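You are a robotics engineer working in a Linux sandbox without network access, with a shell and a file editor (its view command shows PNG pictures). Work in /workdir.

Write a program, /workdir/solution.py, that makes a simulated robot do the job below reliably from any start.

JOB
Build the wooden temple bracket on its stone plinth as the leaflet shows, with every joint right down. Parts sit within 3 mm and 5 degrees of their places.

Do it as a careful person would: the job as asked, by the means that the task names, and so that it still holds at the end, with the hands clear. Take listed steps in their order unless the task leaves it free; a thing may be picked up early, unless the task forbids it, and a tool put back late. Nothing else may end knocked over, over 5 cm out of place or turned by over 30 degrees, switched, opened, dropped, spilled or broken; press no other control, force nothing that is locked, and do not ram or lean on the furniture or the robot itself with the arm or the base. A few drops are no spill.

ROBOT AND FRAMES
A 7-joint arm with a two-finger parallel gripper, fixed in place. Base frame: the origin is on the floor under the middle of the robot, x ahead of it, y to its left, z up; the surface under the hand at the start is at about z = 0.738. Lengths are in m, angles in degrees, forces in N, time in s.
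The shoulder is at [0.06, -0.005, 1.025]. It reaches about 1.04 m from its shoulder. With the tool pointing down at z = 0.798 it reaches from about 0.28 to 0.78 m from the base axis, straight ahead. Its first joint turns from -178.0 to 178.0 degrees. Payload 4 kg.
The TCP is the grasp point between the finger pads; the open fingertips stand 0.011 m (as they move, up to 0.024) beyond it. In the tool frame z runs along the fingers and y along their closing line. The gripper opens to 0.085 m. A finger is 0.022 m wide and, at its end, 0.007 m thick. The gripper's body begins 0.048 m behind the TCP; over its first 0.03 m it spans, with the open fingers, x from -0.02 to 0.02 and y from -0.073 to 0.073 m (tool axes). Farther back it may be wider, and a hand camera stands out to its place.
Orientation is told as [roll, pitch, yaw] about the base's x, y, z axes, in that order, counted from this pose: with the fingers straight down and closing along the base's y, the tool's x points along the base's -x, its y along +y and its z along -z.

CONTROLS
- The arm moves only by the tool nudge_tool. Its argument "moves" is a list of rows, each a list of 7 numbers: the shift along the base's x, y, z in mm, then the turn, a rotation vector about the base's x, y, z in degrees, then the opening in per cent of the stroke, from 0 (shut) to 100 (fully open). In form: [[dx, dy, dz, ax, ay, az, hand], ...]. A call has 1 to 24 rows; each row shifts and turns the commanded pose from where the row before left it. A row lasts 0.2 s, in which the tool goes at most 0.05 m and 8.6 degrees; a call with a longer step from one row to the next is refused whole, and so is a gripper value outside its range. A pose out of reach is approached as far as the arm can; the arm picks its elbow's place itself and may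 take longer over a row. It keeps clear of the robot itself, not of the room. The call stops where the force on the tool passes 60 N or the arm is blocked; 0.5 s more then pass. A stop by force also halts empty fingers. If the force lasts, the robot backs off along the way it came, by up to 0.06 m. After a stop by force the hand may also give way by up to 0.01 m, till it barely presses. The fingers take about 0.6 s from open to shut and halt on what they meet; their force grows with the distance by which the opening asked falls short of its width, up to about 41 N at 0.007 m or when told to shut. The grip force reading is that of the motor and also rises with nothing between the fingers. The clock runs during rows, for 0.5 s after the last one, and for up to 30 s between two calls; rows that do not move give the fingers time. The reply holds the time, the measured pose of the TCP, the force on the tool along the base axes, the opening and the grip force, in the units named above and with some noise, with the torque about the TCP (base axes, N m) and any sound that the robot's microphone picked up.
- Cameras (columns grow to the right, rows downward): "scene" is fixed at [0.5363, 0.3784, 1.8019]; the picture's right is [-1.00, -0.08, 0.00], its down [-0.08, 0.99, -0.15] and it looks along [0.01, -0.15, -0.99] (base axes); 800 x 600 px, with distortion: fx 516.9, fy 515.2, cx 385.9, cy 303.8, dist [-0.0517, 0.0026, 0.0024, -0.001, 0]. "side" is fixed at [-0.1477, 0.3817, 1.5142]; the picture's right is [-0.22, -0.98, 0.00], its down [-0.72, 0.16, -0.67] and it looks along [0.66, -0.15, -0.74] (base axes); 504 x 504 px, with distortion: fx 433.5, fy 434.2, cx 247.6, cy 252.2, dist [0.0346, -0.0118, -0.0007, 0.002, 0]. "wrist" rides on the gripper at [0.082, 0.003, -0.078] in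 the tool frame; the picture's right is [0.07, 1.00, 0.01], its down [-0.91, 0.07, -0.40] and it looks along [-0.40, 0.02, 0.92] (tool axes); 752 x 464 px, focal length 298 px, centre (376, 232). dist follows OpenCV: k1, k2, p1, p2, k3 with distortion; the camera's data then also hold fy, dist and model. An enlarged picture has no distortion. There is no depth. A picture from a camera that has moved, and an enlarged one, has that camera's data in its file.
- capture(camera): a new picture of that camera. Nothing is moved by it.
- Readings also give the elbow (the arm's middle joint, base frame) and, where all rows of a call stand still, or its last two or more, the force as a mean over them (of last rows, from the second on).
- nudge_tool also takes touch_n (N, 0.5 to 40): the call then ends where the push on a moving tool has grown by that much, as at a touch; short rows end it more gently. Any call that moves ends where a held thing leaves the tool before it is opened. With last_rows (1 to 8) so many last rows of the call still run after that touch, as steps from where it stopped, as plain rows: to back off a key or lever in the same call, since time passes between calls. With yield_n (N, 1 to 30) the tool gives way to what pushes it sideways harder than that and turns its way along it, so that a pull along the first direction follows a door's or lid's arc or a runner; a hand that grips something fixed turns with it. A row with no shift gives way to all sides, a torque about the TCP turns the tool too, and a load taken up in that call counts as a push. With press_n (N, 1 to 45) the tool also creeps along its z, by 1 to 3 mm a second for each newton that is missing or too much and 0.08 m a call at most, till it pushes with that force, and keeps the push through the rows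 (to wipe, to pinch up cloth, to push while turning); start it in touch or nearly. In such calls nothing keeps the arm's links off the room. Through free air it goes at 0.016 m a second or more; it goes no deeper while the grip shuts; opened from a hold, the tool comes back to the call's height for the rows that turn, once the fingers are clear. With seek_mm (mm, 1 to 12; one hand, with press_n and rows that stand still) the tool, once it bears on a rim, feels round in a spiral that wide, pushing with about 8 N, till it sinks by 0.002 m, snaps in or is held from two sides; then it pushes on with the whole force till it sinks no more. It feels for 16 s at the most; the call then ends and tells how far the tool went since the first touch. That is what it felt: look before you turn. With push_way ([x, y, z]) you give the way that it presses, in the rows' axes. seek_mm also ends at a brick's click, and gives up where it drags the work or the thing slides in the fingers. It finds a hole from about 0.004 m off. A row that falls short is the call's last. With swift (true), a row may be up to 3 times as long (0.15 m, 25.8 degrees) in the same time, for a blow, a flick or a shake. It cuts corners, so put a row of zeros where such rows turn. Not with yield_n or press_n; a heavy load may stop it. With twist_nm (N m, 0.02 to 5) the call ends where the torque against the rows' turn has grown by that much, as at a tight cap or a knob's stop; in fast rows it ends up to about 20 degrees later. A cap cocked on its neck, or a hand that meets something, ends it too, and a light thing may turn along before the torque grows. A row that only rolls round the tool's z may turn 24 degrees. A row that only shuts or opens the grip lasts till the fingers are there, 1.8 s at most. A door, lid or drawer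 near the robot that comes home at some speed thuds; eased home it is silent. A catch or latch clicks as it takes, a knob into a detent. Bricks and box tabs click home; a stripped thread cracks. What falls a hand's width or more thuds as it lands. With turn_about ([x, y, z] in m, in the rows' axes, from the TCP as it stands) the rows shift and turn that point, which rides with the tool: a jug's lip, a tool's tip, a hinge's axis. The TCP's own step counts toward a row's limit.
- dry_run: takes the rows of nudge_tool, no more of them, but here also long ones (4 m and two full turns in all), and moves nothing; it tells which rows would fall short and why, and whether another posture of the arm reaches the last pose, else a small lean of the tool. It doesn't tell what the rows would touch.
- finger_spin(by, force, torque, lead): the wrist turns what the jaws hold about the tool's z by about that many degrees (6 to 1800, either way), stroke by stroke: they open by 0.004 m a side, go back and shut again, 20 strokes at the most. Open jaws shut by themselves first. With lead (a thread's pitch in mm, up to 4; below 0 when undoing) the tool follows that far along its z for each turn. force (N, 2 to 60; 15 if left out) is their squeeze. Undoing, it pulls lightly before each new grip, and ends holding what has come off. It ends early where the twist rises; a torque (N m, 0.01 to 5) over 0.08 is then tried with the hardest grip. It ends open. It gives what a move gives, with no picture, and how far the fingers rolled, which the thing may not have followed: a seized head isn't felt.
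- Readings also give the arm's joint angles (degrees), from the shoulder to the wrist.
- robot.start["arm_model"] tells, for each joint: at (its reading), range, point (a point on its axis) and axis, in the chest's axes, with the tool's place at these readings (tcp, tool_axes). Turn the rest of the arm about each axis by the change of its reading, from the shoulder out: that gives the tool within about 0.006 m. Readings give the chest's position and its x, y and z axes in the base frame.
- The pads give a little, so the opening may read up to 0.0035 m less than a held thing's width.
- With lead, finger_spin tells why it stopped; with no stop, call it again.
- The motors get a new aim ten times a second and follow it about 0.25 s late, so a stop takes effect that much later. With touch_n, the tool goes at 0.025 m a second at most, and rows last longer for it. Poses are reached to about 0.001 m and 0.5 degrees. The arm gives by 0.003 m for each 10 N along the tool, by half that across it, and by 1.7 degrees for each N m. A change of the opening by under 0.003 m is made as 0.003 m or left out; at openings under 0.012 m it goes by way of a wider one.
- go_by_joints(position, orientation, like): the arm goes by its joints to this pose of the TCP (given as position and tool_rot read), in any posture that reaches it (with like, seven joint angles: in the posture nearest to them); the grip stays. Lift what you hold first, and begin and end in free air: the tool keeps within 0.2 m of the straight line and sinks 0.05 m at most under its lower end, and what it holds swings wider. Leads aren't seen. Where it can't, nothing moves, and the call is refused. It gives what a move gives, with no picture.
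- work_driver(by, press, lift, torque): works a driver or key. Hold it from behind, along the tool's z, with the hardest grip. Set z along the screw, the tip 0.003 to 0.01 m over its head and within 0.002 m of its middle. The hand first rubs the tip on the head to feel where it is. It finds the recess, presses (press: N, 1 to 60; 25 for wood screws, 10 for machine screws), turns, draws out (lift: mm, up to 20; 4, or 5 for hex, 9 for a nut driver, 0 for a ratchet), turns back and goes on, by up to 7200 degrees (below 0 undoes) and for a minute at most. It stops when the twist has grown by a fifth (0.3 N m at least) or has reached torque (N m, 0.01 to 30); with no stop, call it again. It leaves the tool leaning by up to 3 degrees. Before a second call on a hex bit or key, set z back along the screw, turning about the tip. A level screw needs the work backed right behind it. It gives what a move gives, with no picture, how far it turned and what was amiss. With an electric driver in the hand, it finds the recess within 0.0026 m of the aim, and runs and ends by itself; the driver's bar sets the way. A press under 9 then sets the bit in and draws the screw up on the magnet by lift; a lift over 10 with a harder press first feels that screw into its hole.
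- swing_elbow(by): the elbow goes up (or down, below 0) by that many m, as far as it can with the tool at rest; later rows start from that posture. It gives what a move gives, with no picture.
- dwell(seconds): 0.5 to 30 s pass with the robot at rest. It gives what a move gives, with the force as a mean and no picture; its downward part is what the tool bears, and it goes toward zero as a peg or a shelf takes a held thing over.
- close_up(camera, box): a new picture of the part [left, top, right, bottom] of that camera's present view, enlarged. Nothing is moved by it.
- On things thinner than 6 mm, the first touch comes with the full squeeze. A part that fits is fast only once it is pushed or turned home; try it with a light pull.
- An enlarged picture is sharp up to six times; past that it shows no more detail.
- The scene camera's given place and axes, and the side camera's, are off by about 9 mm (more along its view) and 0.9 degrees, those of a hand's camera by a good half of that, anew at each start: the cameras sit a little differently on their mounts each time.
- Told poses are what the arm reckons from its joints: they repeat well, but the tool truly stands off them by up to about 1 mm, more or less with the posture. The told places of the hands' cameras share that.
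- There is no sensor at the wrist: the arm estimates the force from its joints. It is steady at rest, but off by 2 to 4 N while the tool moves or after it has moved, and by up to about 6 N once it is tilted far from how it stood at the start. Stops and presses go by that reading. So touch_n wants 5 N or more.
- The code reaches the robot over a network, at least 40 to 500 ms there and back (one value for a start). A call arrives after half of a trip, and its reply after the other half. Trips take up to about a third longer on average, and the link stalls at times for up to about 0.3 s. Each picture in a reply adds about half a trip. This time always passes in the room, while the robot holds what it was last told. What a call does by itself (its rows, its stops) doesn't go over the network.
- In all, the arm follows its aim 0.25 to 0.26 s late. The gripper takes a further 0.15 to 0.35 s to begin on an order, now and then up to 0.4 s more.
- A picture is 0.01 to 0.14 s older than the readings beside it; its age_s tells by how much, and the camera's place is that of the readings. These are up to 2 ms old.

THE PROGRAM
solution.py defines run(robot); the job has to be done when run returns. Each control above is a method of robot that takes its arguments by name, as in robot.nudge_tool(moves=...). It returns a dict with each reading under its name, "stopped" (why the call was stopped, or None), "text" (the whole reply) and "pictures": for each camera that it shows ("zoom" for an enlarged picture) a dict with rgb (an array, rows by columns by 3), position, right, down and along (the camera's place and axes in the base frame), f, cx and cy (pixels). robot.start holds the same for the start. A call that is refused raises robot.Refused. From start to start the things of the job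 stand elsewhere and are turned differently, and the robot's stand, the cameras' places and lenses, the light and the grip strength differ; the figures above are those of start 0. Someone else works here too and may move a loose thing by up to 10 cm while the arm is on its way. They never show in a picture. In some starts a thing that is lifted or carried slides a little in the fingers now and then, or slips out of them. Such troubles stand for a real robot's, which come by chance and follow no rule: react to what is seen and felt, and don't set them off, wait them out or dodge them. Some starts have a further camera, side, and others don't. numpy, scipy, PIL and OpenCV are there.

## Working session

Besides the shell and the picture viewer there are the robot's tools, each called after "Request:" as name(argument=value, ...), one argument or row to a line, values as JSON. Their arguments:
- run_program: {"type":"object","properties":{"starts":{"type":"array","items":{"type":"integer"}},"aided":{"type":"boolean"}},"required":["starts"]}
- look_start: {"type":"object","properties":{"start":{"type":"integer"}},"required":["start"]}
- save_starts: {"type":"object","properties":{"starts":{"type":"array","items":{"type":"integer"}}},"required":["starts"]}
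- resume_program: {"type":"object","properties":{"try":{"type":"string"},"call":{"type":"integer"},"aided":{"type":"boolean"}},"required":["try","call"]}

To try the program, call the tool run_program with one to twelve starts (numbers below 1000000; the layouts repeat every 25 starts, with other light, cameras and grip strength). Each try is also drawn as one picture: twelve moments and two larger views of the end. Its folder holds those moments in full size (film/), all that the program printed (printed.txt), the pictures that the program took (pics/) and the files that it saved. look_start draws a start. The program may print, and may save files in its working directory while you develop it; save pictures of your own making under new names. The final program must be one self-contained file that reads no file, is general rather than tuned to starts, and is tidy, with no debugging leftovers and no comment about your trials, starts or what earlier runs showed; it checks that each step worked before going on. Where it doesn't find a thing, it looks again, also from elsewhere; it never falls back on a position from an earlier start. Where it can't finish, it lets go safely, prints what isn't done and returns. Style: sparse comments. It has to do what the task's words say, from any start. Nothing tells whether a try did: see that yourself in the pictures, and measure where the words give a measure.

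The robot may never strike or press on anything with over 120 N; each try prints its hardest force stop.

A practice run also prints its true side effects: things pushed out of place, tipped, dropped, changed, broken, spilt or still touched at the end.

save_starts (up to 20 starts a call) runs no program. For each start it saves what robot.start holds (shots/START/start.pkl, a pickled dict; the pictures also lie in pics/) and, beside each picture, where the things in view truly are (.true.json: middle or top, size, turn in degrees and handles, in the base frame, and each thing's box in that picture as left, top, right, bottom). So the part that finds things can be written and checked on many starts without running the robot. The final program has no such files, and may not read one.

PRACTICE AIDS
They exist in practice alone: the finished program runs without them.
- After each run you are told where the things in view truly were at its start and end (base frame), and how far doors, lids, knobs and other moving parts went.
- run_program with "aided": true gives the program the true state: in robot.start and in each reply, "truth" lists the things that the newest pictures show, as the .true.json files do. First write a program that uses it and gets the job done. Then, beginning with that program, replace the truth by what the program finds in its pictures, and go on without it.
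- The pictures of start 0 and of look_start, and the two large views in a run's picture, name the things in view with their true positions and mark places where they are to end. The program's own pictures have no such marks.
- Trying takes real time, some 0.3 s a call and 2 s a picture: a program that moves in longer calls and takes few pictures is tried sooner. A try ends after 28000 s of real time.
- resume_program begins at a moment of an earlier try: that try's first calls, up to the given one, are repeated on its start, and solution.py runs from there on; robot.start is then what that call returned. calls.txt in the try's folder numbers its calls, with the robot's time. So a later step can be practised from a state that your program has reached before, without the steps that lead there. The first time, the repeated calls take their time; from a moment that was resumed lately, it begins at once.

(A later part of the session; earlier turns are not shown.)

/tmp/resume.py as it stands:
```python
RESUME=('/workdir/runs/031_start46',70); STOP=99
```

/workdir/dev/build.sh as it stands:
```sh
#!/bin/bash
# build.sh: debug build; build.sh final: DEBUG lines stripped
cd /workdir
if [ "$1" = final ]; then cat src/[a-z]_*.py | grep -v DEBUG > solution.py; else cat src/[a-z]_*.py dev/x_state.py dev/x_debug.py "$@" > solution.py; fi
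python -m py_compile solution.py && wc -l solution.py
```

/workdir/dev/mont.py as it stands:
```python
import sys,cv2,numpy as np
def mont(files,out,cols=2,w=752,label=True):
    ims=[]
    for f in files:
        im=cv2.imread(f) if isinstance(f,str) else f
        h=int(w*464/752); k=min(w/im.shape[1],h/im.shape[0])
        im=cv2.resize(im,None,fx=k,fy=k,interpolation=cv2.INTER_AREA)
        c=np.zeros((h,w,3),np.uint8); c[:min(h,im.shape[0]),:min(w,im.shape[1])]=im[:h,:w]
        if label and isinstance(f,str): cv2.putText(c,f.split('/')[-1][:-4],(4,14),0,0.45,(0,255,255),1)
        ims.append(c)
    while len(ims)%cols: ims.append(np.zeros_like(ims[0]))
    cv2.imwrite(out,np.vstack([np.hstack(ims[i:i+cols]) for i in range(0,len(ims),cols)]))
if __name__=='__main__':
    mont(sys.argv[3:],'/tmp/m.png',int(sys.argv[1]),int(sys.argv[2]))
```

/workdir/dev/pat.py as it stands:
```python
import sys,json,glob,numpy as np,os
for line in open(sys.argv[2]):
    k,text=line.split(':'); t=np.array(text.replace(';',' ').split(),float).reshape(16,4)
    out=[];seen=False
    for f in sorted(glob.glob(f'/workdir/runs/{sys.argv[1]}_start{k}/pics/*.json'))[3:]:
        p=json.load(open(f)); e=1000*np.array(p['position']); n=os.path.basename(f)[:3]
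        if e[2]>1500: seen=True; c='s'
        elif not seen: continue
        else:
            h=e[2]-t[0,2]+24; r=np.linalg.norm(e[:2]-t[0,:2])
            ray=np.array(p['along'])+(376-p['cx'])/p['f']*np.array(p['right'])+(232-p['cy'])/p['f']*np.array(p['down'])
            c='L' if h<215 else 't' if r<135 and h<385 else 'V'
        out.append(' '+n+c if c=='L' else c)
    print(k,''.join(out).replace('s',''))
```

Request:
run_program(
  starts=[91,92,93,94,95,96,97,98,99,100,101,102],
)

```text
start 91: the program ran to its end; ended at 1037 s after 470 calls; force stops 0; side effects: none; picture: runs/046_start91/film.png
truly, at the start (base frame, m): stone plinth middle [0.61, 0.301, 0.762], turned -48.0 degrees; round column middle [0.868, -0.046, 0.769], turned 31.0 degrees; large cross block middle [0.672, 0.128, 0.752], turned -66.0 degrees; short blue arm middle [0.246, 0.302, 0.752], turned -64.0 degrees; short green arm middle [0.345, 0.181, 0.752], turned 151.0 degrees; grooved block middle [0.513, 0.119, 0.747], turned 169.0 degrees; grooved block middle [0.598, 0.083, 0.747], turned 38.0 degrees; grooved block middle [0.767, -0.054, 0.747], turned 90.0 degrees; grooved block middle [0.668, 0.03, 0.747], turned 128.0 degrees; small cross block middle [0.535, 0.168, 0.747], turned 82.0 degrees; long blue arm middle [0.283, 0.435, 0.752], turned -146.0 degrees; long green arm middle [0.441, 0.362, 0.752], turned 43.0 degrees; grooved block middle [0.683, -0.096, 0.747], turned 62.0 degrees; grooved block middle [0.439, 0.113, 0.747], turned -98.0 degrees; grooved block middle [0.732, 0.205, 0.747], turned -80.0 degrees; grooved block middle [0.757, 0.13, 0.747], turned 23.0 degrees
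truly, at the end (base frame, m): stone plinth middle [0.61, 0.301, 0.762], turned -48.0 degrees; round column middle [0.61, 0.301, 0.805], turned -48.0 degrees; large cross block middle [0.61, 0.301, 0.843], turned -137.0 degrees; short blue arm middle [0.61, 0.301, 0.862], turned -47.0 degrees; short green arm middle [0.61, 0.301, 0.862], turned -138.0 degrees; grooved block middle [0.58, 0.334, 0.882], turned 133.0 degrees; grooved block middle [0.644, 0.331, 0.882], turned -138.0 degrees; grooved block middle [0.674, 0.359, 0.92], turned 132.0 degrees; grooved block middle [0.552, 0.364, 0.92], turned -137.0 degrees; small cross block middle [0.61, 0.3, 0.882], turned 42.0 degrees; long blue arm middle [0.61, 0.3, 0.9], turned 132.0 degrees; long green arm middle [0.611, 0.3, 0.9], turned 43.0 degrees; grooved block middle [0.547, 0.242, 0.92], turned -47.0 degrees; grooved block middle [0.669, 0.237, 0.92], turned 43.0 degrees; grooved block middle [0.641, 0.267, 0.882], turned -48.0 degrees; grooved block middle [0.577, 0.27, 0.882], turned 43.0 degrees

start 92: the program ran to its end; ended at 933 s after 483 calls; force stops 0; side effects: none; picture: runs/046_start92/film.png
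truly, at the start (base frame, m): stone plinth middle [0.5, 0.333, 0.771], turned -107.0 degrees; round column middle [0.723, 0.118, 0.778], turned -166.0 degrees; large cross block middle [0.765, 0.062, 0.761], turned -155.0 degrees; short blue arm middle [0.348, 0.24, 0.761], turned -80.0 degrees; short green arm middle [0.106, 0.453, 0.761], turned -15.0 degrees; grooved block middle [0.602, 0.204, 0.756], turned -5.0 degrees; grooved block middle [0.511, 0.106, 0.756], turned -149.0 degrees; grooved block middle [0.655, 0.242, 0.756], turned 59.0 degrees; grooved block middle [0.438, 0.137, 0.756], turned -67.0 degrees; small cross block middle [0.506, 0.034, 0.756], turned 53.0 degrees; long blue arm middle [0.283, 0.52, 0.761], turned -129.0 degrees; long green arm middle [0.246, 0.585, 0.761], turned 38.0 degrees; grooved block middle [0.567, 0.02, 0.756], turned 0.0 degrees; grooved block middle [0.646, 0.008, 0.756], turned 130.0 degrees; grooved block middle [0.642, -0.077, 0.756], turned 116.0 degrees; grooved block middle [0.517, 0.193, 0.756], turned 134.0 degrees
truly, at the end (base frame, m): stone plinth middle [0.5, 0.333, 0.771], turned -107.0 degrees; round column middle [0.501, 0.333, 0.813], turned 163.0 degrees; large cross block middle [0.501, 0.333, 0.851], turned -17.0 degrees; short blue arm middle [0.501, 0.333, 0.87], turned 73.0 degrees; short green arm middle [0.501, 0.333, 0.87], turned -17.0 degrees; grooved block middle [0.514, 0.376, 0.889], turned -107.0 degrees; grooved block middle [0.476, 0.251, 0.927], turned 164.0 degrees; grooved block middle [0.544, 0.32, 0.889], turned 163.0 degrees; grooved block middle [0.458, 0.346, 0.89], turned -16.0 degrees; small cross block middle [0.501, 0.333, 0.889], turned -16.0 degrees; long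 blue arm middle [0.501, 0.333, 0.907], turned -107.0 degrees; long green arm middle [0.5, 0.333, 0.907], turned -17.0 degrees; grooved block middle [0.525, 0.415, 0.927], turned -16.0 degrees; grooved block middle [0.583, 0.309, 0.927], turned -106.0 degrees; grooved block middle [0.418, 0.357, 0.927], turned -106.0 degrees; grooved block middle [0.488, 0.291, 0.89], turned -107.0 degrees

start 93: the program ran to its end; ended at 770 s after 444 calls; force stops 0; side effects: none; picture: runs/046_start93/film.png
truly, at the start (base frame, m): stone plinth middle [0.51, 0.261, 0.772], turned 139.0 degrees; round column middle [0.614, 0.338, 0.778], turned -165.0 degrees; large cross block middle [0.682, 0.296, 0.763], turned 3.0 degrees; short blue arm middle [0.377, 0.143, 0.763], turned -38.0 degrees; short green arm middle [0.412, 0.185, 0.763], turned -36.0 degrees; grooved block middle [0.499, 0.1, 0.759], turned -160.0 degrees; grooved block middle [0.596, 0.047, 0.759], turned 127.0 degrees; grooved block middle [0.675, -0.052, 0.759], turned -20.0 degrees; grooved block middle [0.775, -0.057, 0.759], turned -133.0 degrees; small cross block middle [0.738, 0.143, 0.759], turned 178.0 degrees; long blue arm middle [0.232, 0.425, 0.763], turned 132.0 degrees; long green arm middle [0.447, 0.405, 0.763], turned 44.0 degrees; grooved block middle [0.777, 0.082, 0.759], turned -84.0 degrees; grooved block middle [0.653, 0.167, 0.759], turned -37.0 degrees; grooved block middle [0.678, 0.113, 0.759], turned -127.0 degrees; grooved block middle [0.685, -0.15, 0.759], turned -126.0 degrees
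truly, at the end (base frame, m): stone plinth middle [0.51, 0.261, 0.772], turned 139.0 degrees; round column middle [0.509, 0.261, 0.81], turned 139.0 degrees; large cross block middle [0.51, 0.261, 0.844], turned 49.0 degrees; short blue arm middle [0.51, 0.261, 0.861], turned -41.0 degrees; short green arm middle [0.51, 0.261, 0.861], turned 49.0 degrees; grooved block middle [0.48, 0.287, 0.879], turned 139.0 degrees; grooved block middle [0.536, 0.291, 0.879], turned -131.0 degrees; grooved block middle [0.568, 0.21, 0.912], turned 49.0 degrees; grooved block middle [0.458, 0.203, 0.912], turned -41.0 degrees; small cross block middle [0.51, 0.261, 0.879], turned -131.0 degrees; long blue arm middle [0.51, 0.261, 0.895], turned 139.0 degrees; long green arm middle [0.509, 0.261, 0.895], turned 49.0 degrees; grooved block middle [0.452, 0.312, 0.912], turned -131.0 degrees; grooved block middle [0.54, 0.234, 0.879], turned -41.0 degrees; grooved block middle [0.483, 0.231, 0.879], turned 49.0 degrees; grooved block middle [0.56, 0.319, 0.912], turned -41.0 degrees

start 94: the program ran to its end; ended at 833 s after 474 calls; force stops 0; side effects: none; picture: runs/046_start94/film.png
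truly, at the start (base frame, m): stone plinth middle [0.55, 0.025, 0.757], turned -89.0 degrees; round column middle [0.591, -0.354, 0.765], turned -96.0 degrees; large cross block middle [0.407, -0.285, 0.748], turned 126.0 degrees; short blue arm middle [0.394, 0.009, 0.748], turned 116.0 degrees; short green arm middle [0.383, 0.253, 0.748], turned -88.0 degrees; grooved block middle [0.768, -0.25, 0.742], turned 7.0 degrees; grooved block middle [0.561, -0.154, 0.742], turned 162.0 degrees; grooved block middle [0.377, -0.181, 0.742], turned 68.0 degrees; grooved block middle [0.717, -0.142, 0.742], turned -72.0 degrees; small cross block middle [0.374, -0.086, 0.742], turned 25.0 degrees; long blue arm middle [0.514, 0.127, 0.748], turned 1.0 degrees; long green arm middle [0.534, 0.407, 0.748], turned -10.0 degrees; grooved block middle [0.481, -0.082, 0.742], turned 18.0 degrees; grooved block middle [0.653, -0.16, 0.742], turned -43.0 degrees; grooved block middle [0.507, -0.258, 0.742], turned 88.0 degrees; grooved block middle [0.378, -0.367, 0.742], turned -24.0 degrees
truly, at the end (base frame, m): stone plinth middle [0.55, 0.025, 0.757], turned -89.0 degrees; round column middle [0.55, 0.025, 0.801], turned -179.0 degrees; large cross block middle [0.55, 0.025, 0.839], turned 1.0 degrees; short blue arm middle [0.55, 0.025, 0.858], turned 91.0 degrees; short green arm middle [0.551, 0.025, 0.858], turned 1.0 degrees; grooved block middle [0.637, 0.025, 0.916], turned 91.0 degrees; grooved block middle [0.55, 0.07, 0.878], turned -89.0 degrees; grooved block middle [0.551, -0.062, 0.916], turned -179.0 degrees; grooved block middle [0.505, 0.024, 0.878], turned 1.0 degrees; small cross block middle [0.551, 0.025, 0.878], turned -89.0 degrees; long blue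 arm middle [0.55, 0.025, 0.896], turned 91.0 degrees; long green arm middle [0.55, 0.024, 0.896], turned 1.0 degrees; grooved block middle [0.551, -0.021, 0.878], turned 91.0 degrees; grooved block middle [0.596, 0.025, 0.878], turned 1.0 degrees; grooved block middle [0.549, 0.112, 0.916], turned -179.0 degrees; grooved block middle [0.463, 0.024, 0.916], turned 91.0 degrees

start 95: the program ran to its end; ended at 682 s after 434 calls; force stops 0; side effects: none; picture: runs/046_start95/film.png
truly, at the start (base frame, m): stone plinth middle [0.52, 0.234, 0.769], turned -54.0 degrees; round column middle [0.664, 0.235, 0.776], turned 114.0 degrees; large cross block middle [0.706, 0.025, 0.76], turned 99.0 degrees; short blue arm middle [0.619, 0.349, 0.76], turned -60.0 degrees; short green arm middle [0.146, 0.415, 0.76], turned 112.0 degrees; grooved block middle [0.644, -0.037, 0.754], turned -34.0 degrees; grooved block middle [0.587, -0.078, 0.754], turned -1.0 degrees; grooved block middle [0.552, 0.101, 0.754], turned 15.0 degrees; grooved block middle [0.403, 0.183, 0.754], turned 155.0 degrees; small cross block middle [0.412, 0.084, 0.754], turned -109.0 degrees; long blue arm middle [0.447, 0.317, 0.76], turned -146.0 degrees; long green arm middle [0.262, 0.588, 0.76], turned -136.0 degrees; grooved block middle [0.454, 0.047, 0.754], turned -7.0 degrees; grooved block middle [0.754, 0.157, 0.754], turned -81.0 degrees; grooved block middle [0.543, 0.02, 0.754], turned 7.0 degrees; grooved block middle [0.695, 0.091, 0.754], turned -41.0 degrees
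truly, at the end (base frame, m): stone plinth middle [0.52, 0.234, 0.769], turned -54.0 degrees; round column middle [0.52, 0.234, 0.812], turned 36.0 degrees; large cross block middle [0.521, 0.234, 0.849], turned 36.0 degrees; short blue arm middle [0.52, 0.234, 0.868], turned 126.0 degrees; short green arm middle [0.52, 0.234, 0.868], turned -144.0 degrees; grooved block middle [0.589, 0.285, 0.925], turned 125.0 degrees; grooved block middle [0.452, 0.183, 0.925], turned 126.0 degrees; grooved block middle [0.493, 0.27, 0.887], turned -53.0 degrees; grooved block middle [0.547, 0.198, 0.887], turned 127.0 degrees; small cross block middle [0.52, 0.234, 0.887], turned 127.0 degrees; long blue arm middle [0.52, 0.234, 0.905], turned 127.0 degrees; long green arm middle [0.521, 0.234, 0.905], turned 37.0 degrees; grooved block middle [0.556, 0.261, 0.887], turned -144.0 degrees; grooved block middle [0.469, 0.302, 0.925], turned -144.0 degrees; grooved block middle [0.484, 0.207, 0.887], turned 37.0 degrees; grooved block middle [0.571, 0.166, 0.925], turned 36.0 degrees

start 96: the program ran to its end; ended at 1752 s after 757 calls; force stops 0; side effects: none; picture: runs/046_start96/film.png
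truly, at the start (base frame, m): stone plinth middle [0.536, 0.284, 0.759], turned -55.0 degrees; round column middle [0.758, -0.01, 0.765], turned -169.0 degrees; large cross block middle [0.675, 0.219, 0.75], turned 165.0 degrees; short blue arm middle [0.343, 0.277, 0.75], turned -9.0 degrees; short green arm middle [0.164, 0.41, 0.75], turned 149.0 degrees; grooved block middle [0.356, 0.345, 0.746], turned -111.0 degrees; grooved block middle [0.599, 0.057, 0.746], turned -130.0 degrees; grooved block middle [0.675, 0.034, 0.746], turned -73.0 degrees; grooved block middle [0.723, 0.311, 0.746], turned 116.0 degrees; small cross block middle [0.403, 0.181, 0.746], turned 58.0 degrees; long blue arm middle [0.438, 0.474, 0.75], turned 49.0 degrees; long green arm middle [0.295, 0.562, 0.75], turned 53.0 degrees; grooved block middle [0.511, 0.157, 0.746], turned 54.0 degrees; grooved block middle [0.579, 0.182, 0.746], turned -33.0 degrees; grooved block middle [0.826, 0.245, 0.746], turned 137.0 degrees; grooved block middle [0.699, 0.361, 0.746], turned 84.0 degrees
truly, at the end (base frame, m): stone plinth middle [0.536, 0.284, 0.759], turned -55.0 degrees; round column middle [0.537, 0.285, 0.797], turned 125.0 degrees; large cross block middle [0.537, 0.285, 0.83], turned -145.0 degrees; short blue arm middle [0.537, 0.284, 0.846], turned 125.0 degrees; short green arm middle [0.537, 0.284, 0.846], turned -145.0 degrees; grooved block middle [0.58, 0.222, 0.897], turned 35.0 degrees; grooved block middle [0.493, 0.346, 0.897], turned 35.0 degrees; grooved block middle [0.599, 0.328, 0.897], turned 125.0 degrees; grooved block middle [0.504, 0.262, 0.864], turned 34.0 degrees; small cross block middle [0.537, 0.284, 0.864], turned -55.0 degrees; long blue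 arm middle [0.537, 0.284, 0.879], turned -55.0 degrees; long green arm middle [0.537, 0.284, 0.879], turned 35.0 degrees; grooved block middle [0.514, 0.317, 0.864], turned -55.0 degrees; grooved block middle [0.559, 0.252, 0.864], turned 125.0 degrees; grooved block middle [0.475, 0.241, 0.897], turned 125.0 degrees; grooved block middle [0.57, 0.307, 0.864], turned 35.0 degrees
Not done: blue beam (step 11), green beam (step 12), green beam (step 12). The last trouble: no blue beam can be got at.

start 97: the program ran to its end; ended at 684 s after 428 calls; force stops 0; side effects: none; picture: runs/046_start97/film.png
truly, at the start (base frame, m): stone plinth middle [0.405, 0.269, 0.77], turned -96.0 degrees; round column middle [0.478, 0.108, 0.777], turned -68.0 degrees; large cross block middle [0.661, 0.262, 0.762], turned -62.0 degrees; short blue arm middle [0.145, 0.459, 0.762], turned -33.0 degrees; short green arm middle [0.234, 0.357, 0.762], turned -96.0 degrees; grooved block middle [0.567, 0.302, 0.757], turned 150.0 degrees; grooved block middle [0.773, 0.242, 0.757], turned -32.0 degrees; grooved block middle [0.669, 0.133, 0.757], turned 171.0 degrees; grooved block middle [0.48, 0.437, 0.757], turned -80.0 degrees; small cross block middle [0.622, 0.186, 0.757], turned 7.0 degrees; long blue arm middle [0.405, 0.496, 0.762], turned 61.0 degrees; long green arm middle [0.236, 0.614, 0.762], turned -140.0 degrees; grooved block middle [0.74, 0.142, 0.757], turned 119.0 degrees; grooved block middle [0.611, 0.058, 0.757], turned 148.0 degrees; grooved block middle [0.54, 0.12, 0.757], turned -120.0 degrees; grooved block middle [0.576, 0.0, 0.757], turned 29.0 degrees
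truly, at the end (base frame, m): stone plinth middle [0.405, 0.269, 0.77], turned -96.0 degrees; round column middle [0.406, 0.269, 0.81], turned 174.0 degrees; large cross block middle [0.406, 0.269, 0.845], turned 174.0 degrees; short blue arm middle [0.406, 0.269, 0.862], turned 84.0 degrees; short green arm middle [0.406, 0.269, 0.862], turned -5.0 degrees; grooved block middle [0.402, 0.227, 0.88], turned -95.0 degrees; grooved block middle [0.327, 0.277, 0.915], turned 85.0 degrees; grooved block middle [0.399, 0.19, 0.915], turned -6.0 degrees; grooved block middle [0.41, 0.31, 0.88], turned 84.0 degrees; small cross block middle [0.406, 0.269, 0.88], turned -96.0 degrees; long blue arm middle [0.406, 0.269, 0.897], turned 85.0 degrees; long green arm middle [0.406, 0.269, 0.897], turned 175.0 degrees; grooved block middle [0.485, 0.262, 0.915], turned 84.0 degrees; grooved block middle [0.364, 0.273, 0.88], turned 175.0 degrees; grooved block middle [0.447, 0.265, 0.88], turned -5.0 degrees; grooved block middle [0.414, 0.348, 0.915], turned -5.0 degrees

start 98: the program ran to its end; ended at 667 s after 422 calls; force stops 0; side effects: none; picture: runs/046_start98/film.png
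truly, at the start (base frame, m): stone plinth middle [0.508, 0.311, 0.767], turned 44.0 degrees; round column middle [0.627, 0.073, 0.774], turned -44.0 degrees; large cross block middle [0.834, 0.241, 0.759], turned -139.0 degrees; short blue arm middle [0.279, 0.331, 0.759], turned -16.0 degrees; short green arm middle [0.167, 0.398, 0.759], turned -54.0 degrees; grooved block middle [0.493, 0.135, 0.754], turned 159.0 degrees; grooved block middle [0.601, 0.114, 0.754], turned -136.0 degrees; grooved block middle [0.383, 0.231, 0.754], turned 11.0 degrees; grooved block middle [0.516, 0.188, 0.754], turned -138.0 degrees; small cross block middle [0.662, -0.012, 0.754], turned -26.0 degrees; long blue arm middle [0.277, 0.622, 0.759], turned -128.0 degrees; long green arm middle [0.436, 0.397, 0.759], turned 54.0 degrees; grooved block middle [0.859, 0.104, 0.754], turned 13.0 degrees; grooved block middle [0.758, 0.128, 0.754], turned 176.0 degrees; grooved block middle [0.752, 0.303, 0.754], turned -145.0 degrees; grooved block middle [0.732, -0.011, 0.754], turned 118.0 degrees
truly, at the end (base frame, m): stone plinth middle [0.508, 0.311, 0.767], turned 44.0 degrees; round column middle [0.507, 0.312, 0.806], turned -136.0 degrees; large cross block middle [0.507, 0.312, 0.839], turned 133.0 degrees; short blue arm middle [0.508, 0.312, 0.856], turned 43.0 degrees; short green arm middle [0.507, 0.312, 0.856], turned -47.0 degrees; grooved block middle [0.48, 0.341, 0.874], turned 133.0 degrees; grooved block middle [0.535, 0.282, 0.874], turned -47.0 degrees; grooved block middle [0.478, 0.284, 0.874], turned -137.0 degrees; grooved block middle [0.537, 0.339, 0.874], turned 43.0 degrees; small cross block middle [0.507, 0.312, 0.874], turned -137.0 degrees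; long blue arm middle [0.507, 0.312, 0.889], turned -137.0 degrees; long green arm middle [0.507, 0.312, 0.889], turned -47.0 degrees; grooved block middle [0.56, 0.256, 0.907], turned 44.0 degrees; grooved block middle [0.451, 0.259, 0.907], turned 134.0 degrees; grooved block middle [0.563, 0.365, 0.907], turned 134.0 degrees; grooved block middle [0.455, 0.368, 0.907], turned -136.0 degrees

start 99: the program ran to its end; ended at 834 s after 485 calls; force stops 0; side effects: none; picture: runs/046_start99/film.png
truly, at the start (base frame, m): stone plinth middle [0.501, 0.373, 0.77], turned -128.0 degrees; round column middle [0.464, 0.213, 0.778], turned 61.0 degrees; large cross block middle [0.736, 0.108, 0.761], turned -109.0 degrees; short blue arm middle [0.3, 0.376, 0.761], turned -48.0 degrees; short green arm middle [0.119, 0.492, 0.761], turned 140.0 degrees; grooved block middle [0.736, 0.264, 0.755], turned -160.0 degrees; grooved block middle [0.652, 0.224, 0.755], turned 129.0 degrees; grooved block middle [0.667, 0.462, 0.755], turned -159.0 degrees; grooved block middle [0.615, 0.126, 0.755], turned 122.0 degrees; small cross block middle [0.816, 0.202, 0.755], turned 71.0 degrees; long blue arm middle [0.372, 0.553, 0.761], turned 51.0 degrees; long green arm middle [0.42, 0.469, 0.761], turned -154.0 degrees; grooved block middle [0.628, 0.062, 0.755], turned -110.0 degrees; grooved block middle [0.613, 0.285, 0.755], turned 175.0 degrees; grooved block middle [0.6, 0.51, 0.755], turned 135.0 degrees; grooved block middle [0.758, 0.336, 0.755], turned -24.0 degrees
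truly, at the end (base frame, m): stone plinth middle [0.501, 0.373, 0.77], turned -128.0 degrees; round column middle [0.501, 0.373, 0.815], turned 52.0 degrees; large cross block middle [0.502, 0.373, 0.854], turned 142.0 degrees; short blue arm middle [0.502, 0.373, 0.873], turned 52.0 degrees; short green arm middle [0.502, 0.373, 0.873], turned 142.0 degrees; grooved block middle [0.448, 0.303, 0.933], turned 142.0 degrees; grooved block middle [0.465, 0.402, 0.894], turned 143.0 degrees; grooved block middle [0.539, 0.345, 0.894], turned 143.0 degrees; grooved block middle [0.573, 0.32, 0.933], turned -128.0 degrees; small cross block middle [0.502, 0.373, 0.894], turned 143.0 degrees; long blue arm middle [0.502, 0.373, 0.912], turned 52.0 degrees; long green arm middle [0.502, 0.373, 0.912], turned -37.0 degrees; grooved block middle [0.431, 0.427, 0.933], turned 52.0 degrees; grooved block middle [0.474, 0.337, 0.894], turned 52.0 degrees; grooved block middle [0.531, 0.41, 0.894], turned 52.0 degrees; grooved block middle [0.557, 0.443, 0.933], turned -38.0 degrees

start 100: the program ran to its end; ended at 749 s after 425 calls; force stops 0; side effects: none; picture: runs/046_start100/film.png
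truly, at the start (base frame, m): stone plinth middle [0.566, 0.321, 0.762], turned 59.0 degrees; round column middle [0.723, 0.187, 0.768], turned 159.0 degrees; large cross block middle [0.667, 0.106, 0.753], turned 108.0 degrees; short blue arm middle [0.286, 0.387, 0.753], turned 133.0 degrees; short green arm middle [0.442, 0.225, 0.753], turned 170.0 degrees; grooved block middle [0.76, -0.074, 0.748], turned -116.0 degrees; grooved block middle [0.893, 0.253, 0.748], turned -167.0 degrees; grooved block middle [0.534, 0.147, 0.748], turned 135.0 degrees; grooved block middle [0.643, 0.008, 0.748], turned -23.0 degrees; small cross block middle [0.599, 0.155, 0.748], turned -57.0 degrees; long blue arm middle [0.29, 0.572, 0.753], turned -122.0 degrees; long green arm middle [0.417, 0.468, 0.753], turned 47.0 degrees; grooved block middle [0.75, 0.141, 0.748], turned 61.0 degrees; grooved block middle [0.756, 0.035, 0.748], turned -84.0 degrees; grooved block middle [0.875, 0.128, 0.748], turned -107.0 degrees; grooved block middle [0.716, 0.249, 0.748], turned 153.0 degrees
truly, at the end (base frame, m): stone plinth middle [0.566, 0.321, 0.762], turned 59.0 degrees; round column middle [0.566, 0.321, 0.801], turned -121.0 degrees; large cross block middle [0.566, 0.322, 0.836], turned 59.0 degrees; short blue arm middle [0.566, 0.322, 0.853], turned -121.0 degrees; short green arm middle [0.566, 0.322, 0.853], turned 149.0 degrees; grooved block middle [0.634, 0.281, 0.907], turned -121.0 degrees; grooved block middle [0.607, 0.39, 0.907], turned 149.0 degrees; grooved block middle [0.544, 0.286, 0.872], turned -121.0 degrees; grooved block middle [0.602, 0.3, 0.872], turned -31.0 degrees; small cross block middle [0.566, 0.322, 0.872], turned -121.0 degrees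; long blue arm middle [0.566, 0.322, 0.888], turned -121.0 degrees; long green arm middle [0.566, 0.322, 0.888], turned -31.0 degrees; grooved block middle [0.53, 0.343, 0.872], turned -31.0 degrees; grooved block middle [0.525, 0.254, 0.907], turned -31.0 degrees; grooved block middle [0.498, 0.363, 0.907], turned -121.0 degrees; grooved block middle [0.587, 0.357, 0.872], turned -121.0 degrees

start 101: the program ran to its end; ended at 763 s after 411 calls; force stops 0; side effects: none; picture: runs/046_start101/film.png
truly, at the start (base frame, m): stone plinth middle [0.581, 0.052, 0.758], turned -119.0 degrees; round column middle [0.686, -0.039, 0.765], turned 119.0 degrees; large cross block middle [0.387, -0.221, 0.749], turned -133.0 degrees; short blue arm middle [0.424, 0.153, 0.749], turned 112.0 degrees; short green arm middle [0.453, 0.269, 0.749], turned 110.0 degrees; grooved block middle [0.513, -0.097, 0.744], turned 104.0 degrees; grooved block middle [0.422, -0.323, 0.744], turned 147.0 degrees; grooved block middle [0.575, -0.11, 0.744], turned -149.0 degrees; grooved block middle [0.706, 0.012, 0.744], turned 41.0 degrees; small cross block middle [0.381, -0.072, 0.744], turned 36.0 degrees; long blue arm middle [0.608, 0.182, 0.749], turned -5.0 degrees; long green arm middle [0.589, 0.262, 0.749], turned -12.0 degrees; grooved block middle [0.618, -0.268, 0.744], turned 119.0 degrees; grooved block middle [0.712, 0.102, 0.744], turned -156.0 degrees; grooved block middle [0.621, -0.153, 0.744], turned -67.0 degrees; grooved block middle [0.53, -0.2, 0.744], turned -39.0 degrees
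truly, at the end (base frame, m): stone plinth middle [0.581, 0.052, 0.758], turned -119.0 degrees; round column middle [0.582, 0.052, 0.799], turned -30.0 degrees; large cross block middle [0.582, 0.052, 0.834], turned -29.0 degrees; short blue arm middle [0.582, 0.051, 0.852], turned -119.0 degrees; short green arm middle [0.582, 0.051, 0.852], turned 151.0 degrees; grooved block middle [0.545, 0.072, 0.87], turned 150.0 degrees; grooved block middle [0.512, 0.091, 0.906], turned -119.0 degrees; grooved block middle [0.619, 0.03, 0.87], turned -30.0 degrees; grooved block middle [0.561, 0.014, 0.87], turned -120.0 degrees; small cross block middle [0.582, 0.051, 0.87], turned -120.0 degrees; long blue arm middle [0.582, 0.051, 0.887], turned 60.0 degrees; long green arm middle [0.582, 0.051, 0.887], turned -30.0 degrees; grooved block middle [0.652, 0.011, 0.906], turned -120.0 degrees; grooved block middle [0.603, 0.088, 0.87], turned -120.0 degrees; grooved block middle [0.542, -0.019, 0.906], turned 151.0 degrees; grooved block middle [0.622, 0.122, 0.906], turned 151.0 degrees

start 102: the program ran to its end; ended at 1397 s after 684 calls; force stops 1, the hardest at 60 N; side effects: none; picture: runs/046_start102/film.png
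truly, at the start (base frame, m): stone plinth middle [0.512, 0.416, 0.757], turned -89.0 degrees; round column middle [0.622, 0.288, 0.764], turned -147.0 degrees; large cross block middle [0.447, 0.215, 0.748], turned 112.0 degrees; short blue arm middle [0.368, 0.294, 0.748], turned -49.0 degrees; short green arm middle [0.172, 0.475, 0.748], turned 0.0 degrees; grooved block middle [0.263, 0.393, 0.743], turned 48.0 degrees; grooved block middle [0.798, 0.152, 0.743], turned -163.0 degrees; grooved block middle [0.697, 0.384, 0.743], turned -60.0 degrees; grooved block middle [0.692, 0.322, 0.743], turned 93.0 degrees; small cross block middle [0.652, 0.201, 0.743], turned 117.0 degrees; long blue arm middle [0.372, 0.529, 0.748], turned -131.0 degrees; long green arm middle [0.356, 0.61, 0.748], turned 53.0 degrees; grooved block middle [0.696, 0.063, 0.743], turned -175.0 degrees; grooved block middle [0.742, 0.109, 0.743], turned 93.0 degrees; grooved block middle [0.524, 0.158, 0.743], turned -176.0 degrees; grooved block middle [0.633, 0.353, 0.743], turned -97.0 degrees
truly, at the end (base frame, m): stone plinth middle [0.512, 0.416, 0.757], turned -89.0 degrees; round column middle [0.513, 0.416, 0.797], turned 91.0 degrees; large cross block middle [0.513, 0.416, 0.832], turned 3.0 degrees; short blue arm middle [0.513, 0.416, 0.849], turned 93.0 degrees; short green arm middle [0.513, 0.416, 0.849], turned -177.0 degrees; grooved block middle [0.555, 0.419, 0.868], turned -176.0 degrees; grooved block middle [0.509, 0.496, 0.903], turned -178.0 degrees; grooved block middle [0.434, 0.411, 0.903], turned 92.0 degrees; grooved block middle [0.511, 0.458, 0.868], turned 93.0 degrees; small cross block middle [0.513, 0.416, 0.868], turned 4.0 degrees; long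 blue arm middle [0.513, 0.416, 0.884], turned -87.0 degrees; long green arm middle [0.513, 0.416, 0.884], turned -176.0 degrees; grooved block middle [0.593, 0.422, 0.903], turned -88.0 degrees; grooved block middle [0.518, 0.336, 0.903], turned -178.0 degrees; grooved block middle [0.472, 0.413, 0.868], turned 4.0 degrees; grooved block middle [0.516, 0.374, 0.868], turned -87.0 degrees
Not done: a part sits 3.8 mm off its place.
```

View /workdir/runs/046_start96/film.png

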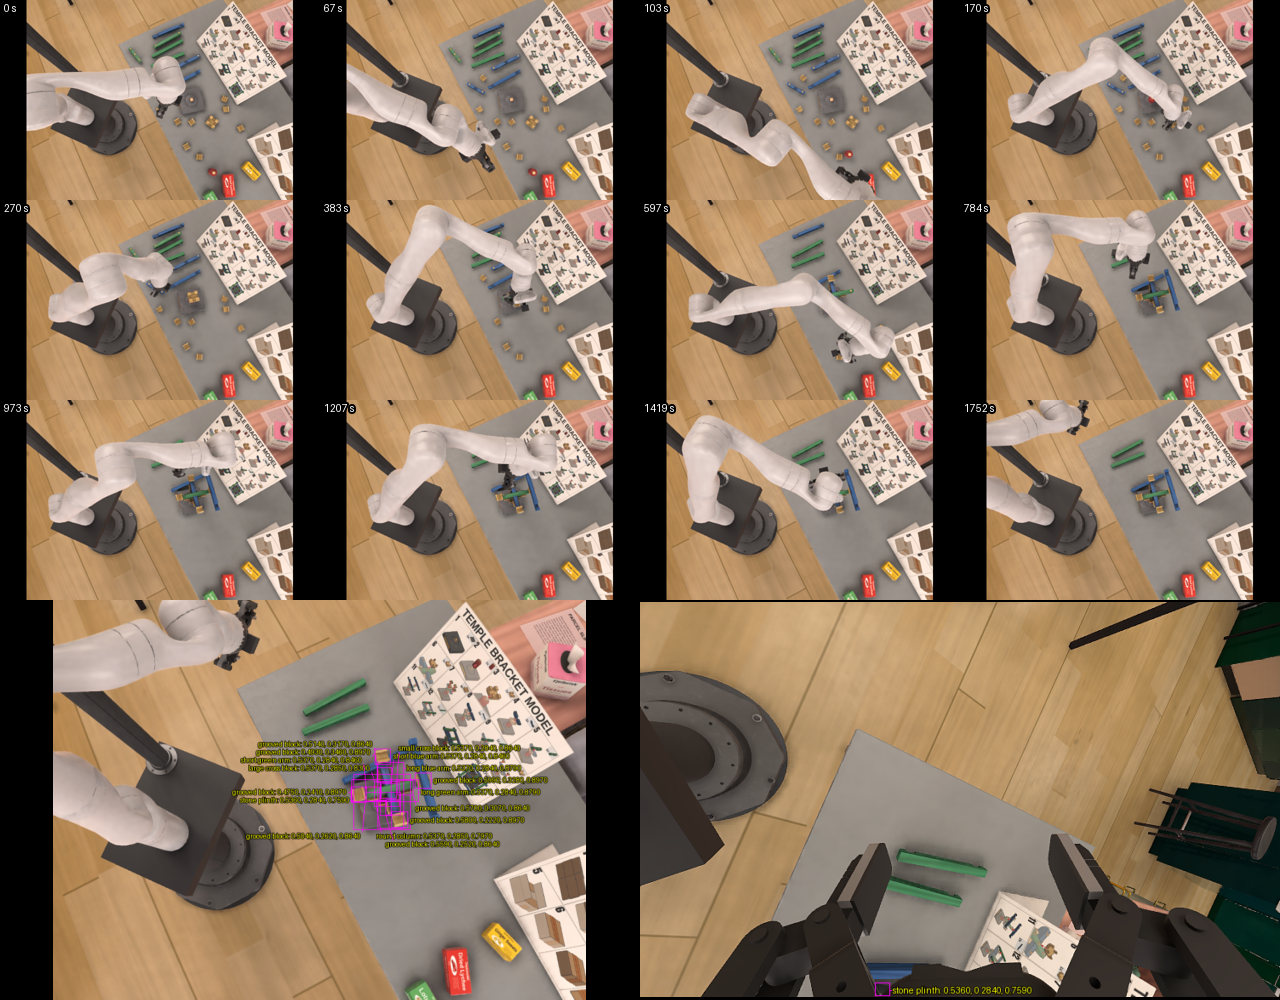

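```bash
cd /workdir; cat > /tmp/t046.txt <<'E'
96: 536 284 759 -55; 537 285 797 125; 537 285 830 -145; 537 284 846 125; 537 284 846 -145; 580 222 897 35; 493 346 897 35; 599 328 897 125; 504 262 864 34; 537 284 864 -55; 537 284 879 -55; 537 284 879 35; 514 317 864 -55; 559 252 864 125; 475 241 897 125; 570 307 864 35
102: 512 416 757 -89; 513 416 797 91; 513 416 832 3; 513 416 849 93; 513 416 849 -177; 555 419 868 -176; 509 496 903 -178; 434 411 903 92; 511 458 868 93; 513 416 868 4; 513 416 884 -87; 513 416 884 -176; 593 422 903 -88; 518 336 903 -178; 472 413 868 4; 516 374 868 -87
E
python dev/pat.py 046 /tmp/t046.txt; cat dev/resume.sh; cat dev/x_state.py
```

```text
96  070LVVV 084L 087L 091L 095L 102L 105L 108Lt 115Ltt 129Lt 135LVVVVVV 161L 163L 167L 170Ltttt 193Ltttt 212Ltttt 230Ltttt 252Ltttt 272Ltttt 293Ltttt 310Ltttt 328Ltttt 347Ltttt 368Ltttt 389Ltttt 411Ltttt 427LVVVVVVV 455LV 462LttttVVtVVVV 500LVVVtVVVV 524LVVVtVVVV 549LVVVtVVVV 574LVVVtVVVV 598LVVVtVVVV 622LVVVtVVVV 646LVVVtVVVV 670LVVVtVVVV 694LVVVtVVVV 718LVVVtVVVV 742LVVVtVVVV 766LVVVtVVVV 789LVVVtVVVV 813LV
102  070L 079L 089L 096L 099L 102L 105L 109Ltt 122Lt 128Ltttt 147Ltttt 168Ltttt 187Lttttt 209LVVVVVVt 234L 237L 240Ltttt 258Ltttt 279Ltttt 297Ltttt 315LVVVVVt 340Ltttt 361Ltttt 378Ltttt 399LVVVVVVVVVVVt 440LVtVVVVt 465L 467LtVVVVVt 491L 493L 496Ltttt 516LVVVVVVVVt 548L 555LVVtVVVVVV 585Ltttt 605LVVVV 624LttttttVVV 657LttttVVVtVVVtVVVtVVV
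#!/bin/bash
# resume.sh FOLDER CALL [STOP] [extra files]
cd /workdir; echo "RESUME=('/workdir/runs/$1',$2); STOP=${3:-99}" > /tmp/resume.py; shift; shift; shift; dev/build.sh /tmp/resume.py "$@"


import pickle, time, traceback, io
class _P(pickle.Pickler):
    def persistent_id(self, o):
        if isinstance(o, Shape): return ('shape', [k for k, v in SHAPES.items() if v is o][0])
        if isinstance(o, type) and globals().get(o.__name__) is o and o.__module__ == Part.__module__: return ('class', o.__name__)
        if isinstance(o, View): return ('none', 0)
        if isinstance(o, Arm): return ('none', 0)
class _U(pickle.Unpickler):
    def persistent_load(self, p):
        return SHAPES[p[1]] if p[0] == 'shape' else globals()[p[1]] if p[0] == 'class' else None
def dump_state(b):
    f = io.BytesIO(); a = b.arm
    _P(f).dump((b.__dict__, {k: v for k, v in a.__dict__.items() if k not in ('robot', 'first', 'mounts')}, {k: m.error for k, m in a.mounts.items()}))
    return f.getvalue()
def load_state(folder, call, robot=None):
    start, log, states = pickle.load(open(folder + '/log.pkl', 'rb'))
    class Fake: pass
    fake = Fake(); fake.start = start
    b = Builder(Arm(fake)); b.arm.robot = robot
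    call = max(k for k in states if k <= call)
    d, a, m = _U(io.BytesIO(states[call])).load()
    d.pop('arm'); b.__dict__.update(d); b.arm.__dict__.update(a)
    for k in m: b.arm.mounts[k].error = m[k]
    b.call = call
    if hasattr(b.area, "points"): b.area = ConvexHull(b.area.points).equations
    for s, t in zip(b.seats, leaflet()): s.central = t.central
    return b
```

```bash
cd /workdir; sel(){ for f in runs/046_start$1/pics/*.png; do n=$(basename $f | cut -c1-3); n=$((10#$n)); [ $n -ge $2 -a $n -le $3 ] && echo $f; done | head -$4; }; python dev/mont.py 8 230 $(sel 96 480 502 8) $(sel 102 399 467 24) $(sel 102 516 585 16) $(sel 102 675 800 16); dev/build.sh
```

```text
2478 solution.py
```

View /tmp/m.png

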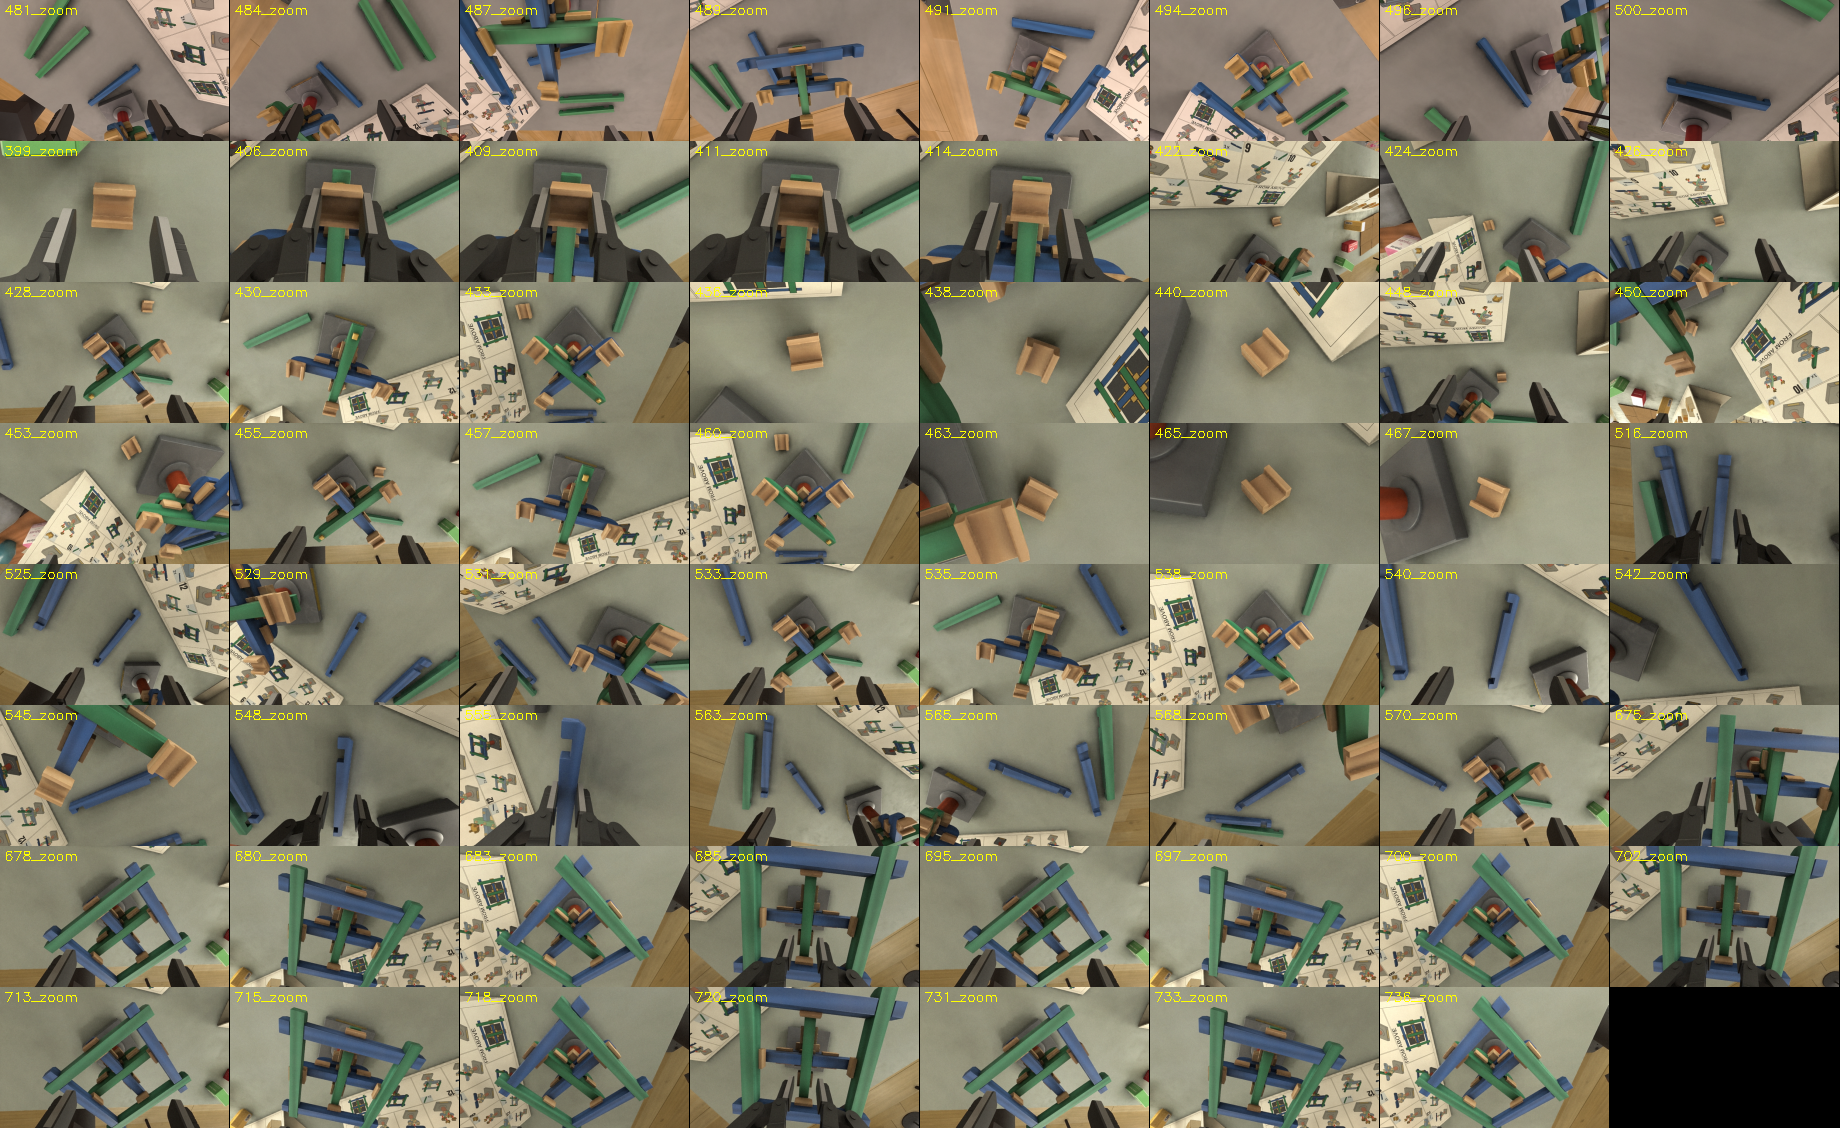

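Request:
run_program(
  starts=[96,102],
)

```text
start 96: the program ran to its end; ended at 1000 s after 541 calls; force stops 0; side effects: none; picture: runs/047_start96/film.png
truly, at the start (base frame, m): stone plinth middle [0.536, 0.284, 0.759], turned -55.0 degrees; round column middle [0.758, -0.01, 0.765], turned -169.0 degrees; large cross block middle [0.675, 0.219, 0.75], turned 165.0 degrees; short blue arm middle [0.343, 0.277, 0.75], turned -9.0 degrees; short green arm middle [0.164, 0.41, 0.75], turned 149.0 degrees; grooved block middle [0.356, 0.345, 0.746], turned -111.0 degrees; grooved block middle [0.599, 0.057, 0.746], turned -130.0 degrees; grooved block middle [0.675, 0.034, 0.746], turned -73.0 degrees; grooved block middle [0.723, 0.311, 0.746], turned 116.0 degrees; small cross block middle [0.403, 0.181, 0.746], turned 58.0 degrees; long blue arm middle [0.438, 0.474, 0.75], turned 49.0 degrees; long green arm middle [0.295, 0.562, 0.75], turned 53.0 degrees; grooved block middle [0.511, 0.157, 0.746], turned 54.0 degrees; grooved block middle [0.579, 0.182, 0.746], turned -33.0 degrees; grooved block middle [0.826, 0.245, 0.746], turned 137.0 degrees; grooved block middle [0.699, 0.361, 0.746], turned 84.0 degrees
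truly, at the end (base frame, m): stone plinth middle [0.536, 0.284, 0.759], turned -55.0 degrees; round column middle [0.537, 0.285, 0.797], turned -145.0 degrees; large cross block middle [0.537, 0.285, 0.83], turned -145.0 degrees; short blue arm middle [0.537, 0.285, 0.846], turned -55.0 degrees; short green arm middle [0.537, 0.285, 0.846], turned -145.0 degrees; grooved block middle [0.581, 0.222, 0.897], turned 35.0 degrees; grooved block middle [0.494, 0.347, 0.897], turned 35.0 degrees; grooved block middle [0.6, 0.327, 0.897], turned 125.0 degrees; grooved block middle [0.505, 0.262, 0.864], turned 35.0 degrees; small cross block middle [0.537, 0.284, 0.864], turned -55.0 degrees; long blue arm middle [0.537, 0.284, 0.879], turned -55.0 degrees; long green arm middle [0.538, 0.284, 0.879], turned 35.0 degrees; grooved block middle [0.514, 0.317, 0.864], turned -55.0 degrees; grooved block middle [0.56, 0.252, 0.864], turned 124.0 degrees; grooved block middle [0.475, 0.242, 0.897], turned 125.0 degrees; grooved block middle [0.57, 0.307, 0.864], turned 34.0 degrees
124  retry short green arm
218  the hand was stopped on its way
448  the hand was stopped on its way
541 END 0

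start 102: the program ran to its end; ended at 797 s after 470 calls; force stops 0; side effects: none; picture: runs/047_start102/film.png
truly, at the start (base frame, m): stone plinth middle [0.512, 0.416, 0.757], turned -89.0 degrees; round column middle [0.622, 0.288, 0.764], turned -147.0 degrees; large cross block middle [0.447, 0.215, 0.748], turned 112.0 degrees; short blue arm middle [0.368, 0.294, 0.748], turned -49.0 degrees; short green arm middle [0.172, 0.475, 0.748], turned 0.0 degrees; grooved block middle [0.263, 0.393, 0.743], turned 48.0 degrees; grooved block middle [0.798, 0.152, 0.743], turned -163.0 degrees; grooved block middle [0.697, 0.384, 0.743], turned -60.0 degrees; grooved block middle [0.692, 0.322, 0.743], turned 93.0 degrees; small cross block middle [0.652, 0.201, 0.743], turned 117.0 degrees; long blue arm middle [0.372, 0.529, 0.748], turned -131.0 degrees; long green arm middle [0.356, 0.61, 0.748], turned 53.0 degrees; grooved block middle [0.696, 0.063, 0.743], turned -175.0 degrees; grooved block middle [0.742, 0.109, 0.743], turned 93.0 degrees; grooved block middle [0.524, 0.158, 0.743], turned -176.0 degrees; grooved block middle [0.633, 0.353, 0.743], turned -97.0 degrees
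truly, at the end (base frame, m): stone plinth middle [0.512, 0.416, 0.757], turned -89.0 degrees; round column middle [0.513, 0.416, 0.797], turned 91.0 degrees; large cross block middle [0.513, 0.416, 0.832], turned 1.0 degrees; short blue arm middle [0.513, 0.416, 0.849], turned 91.0 degrees; short green arm middle [0.513, 0.416, 0.849], turned -178.0 degrees; grooved block middle [0.472, 0.414, 0.868], turned -178.0 degrees; grooved block middle [0.594, 0.418, 0.903], turned -89.0 degrees; grooved block middle [0.512, 0.458, 0.868], turned -89.0 degrees; grooved block middle [0.555, 0.417, 0.868], turned 1.0 degrees; small cross block middle [0.513, 0.416, 0.868], turned 2.0 degrees; long blue arm middle [0.513, 0.415, 0.884], turned -88.0 degrees; long green arm middle [0.514, 0.415, 0.884], turned -178.0 degrees; grooved block middle [0.434, 0.413, 0.903], turned -88.0 degrees; grooved block middle [0.511, 0.495, 0.903], turned -179.0 degrees; grooved block middle [0.515, 0.336, 0.903], turned -179.0 degrees; grooved block middle [0.514, 0.374, 0.868], turned -88.0 degrees
239  the long blue arm is not where it was
470 END 0
```

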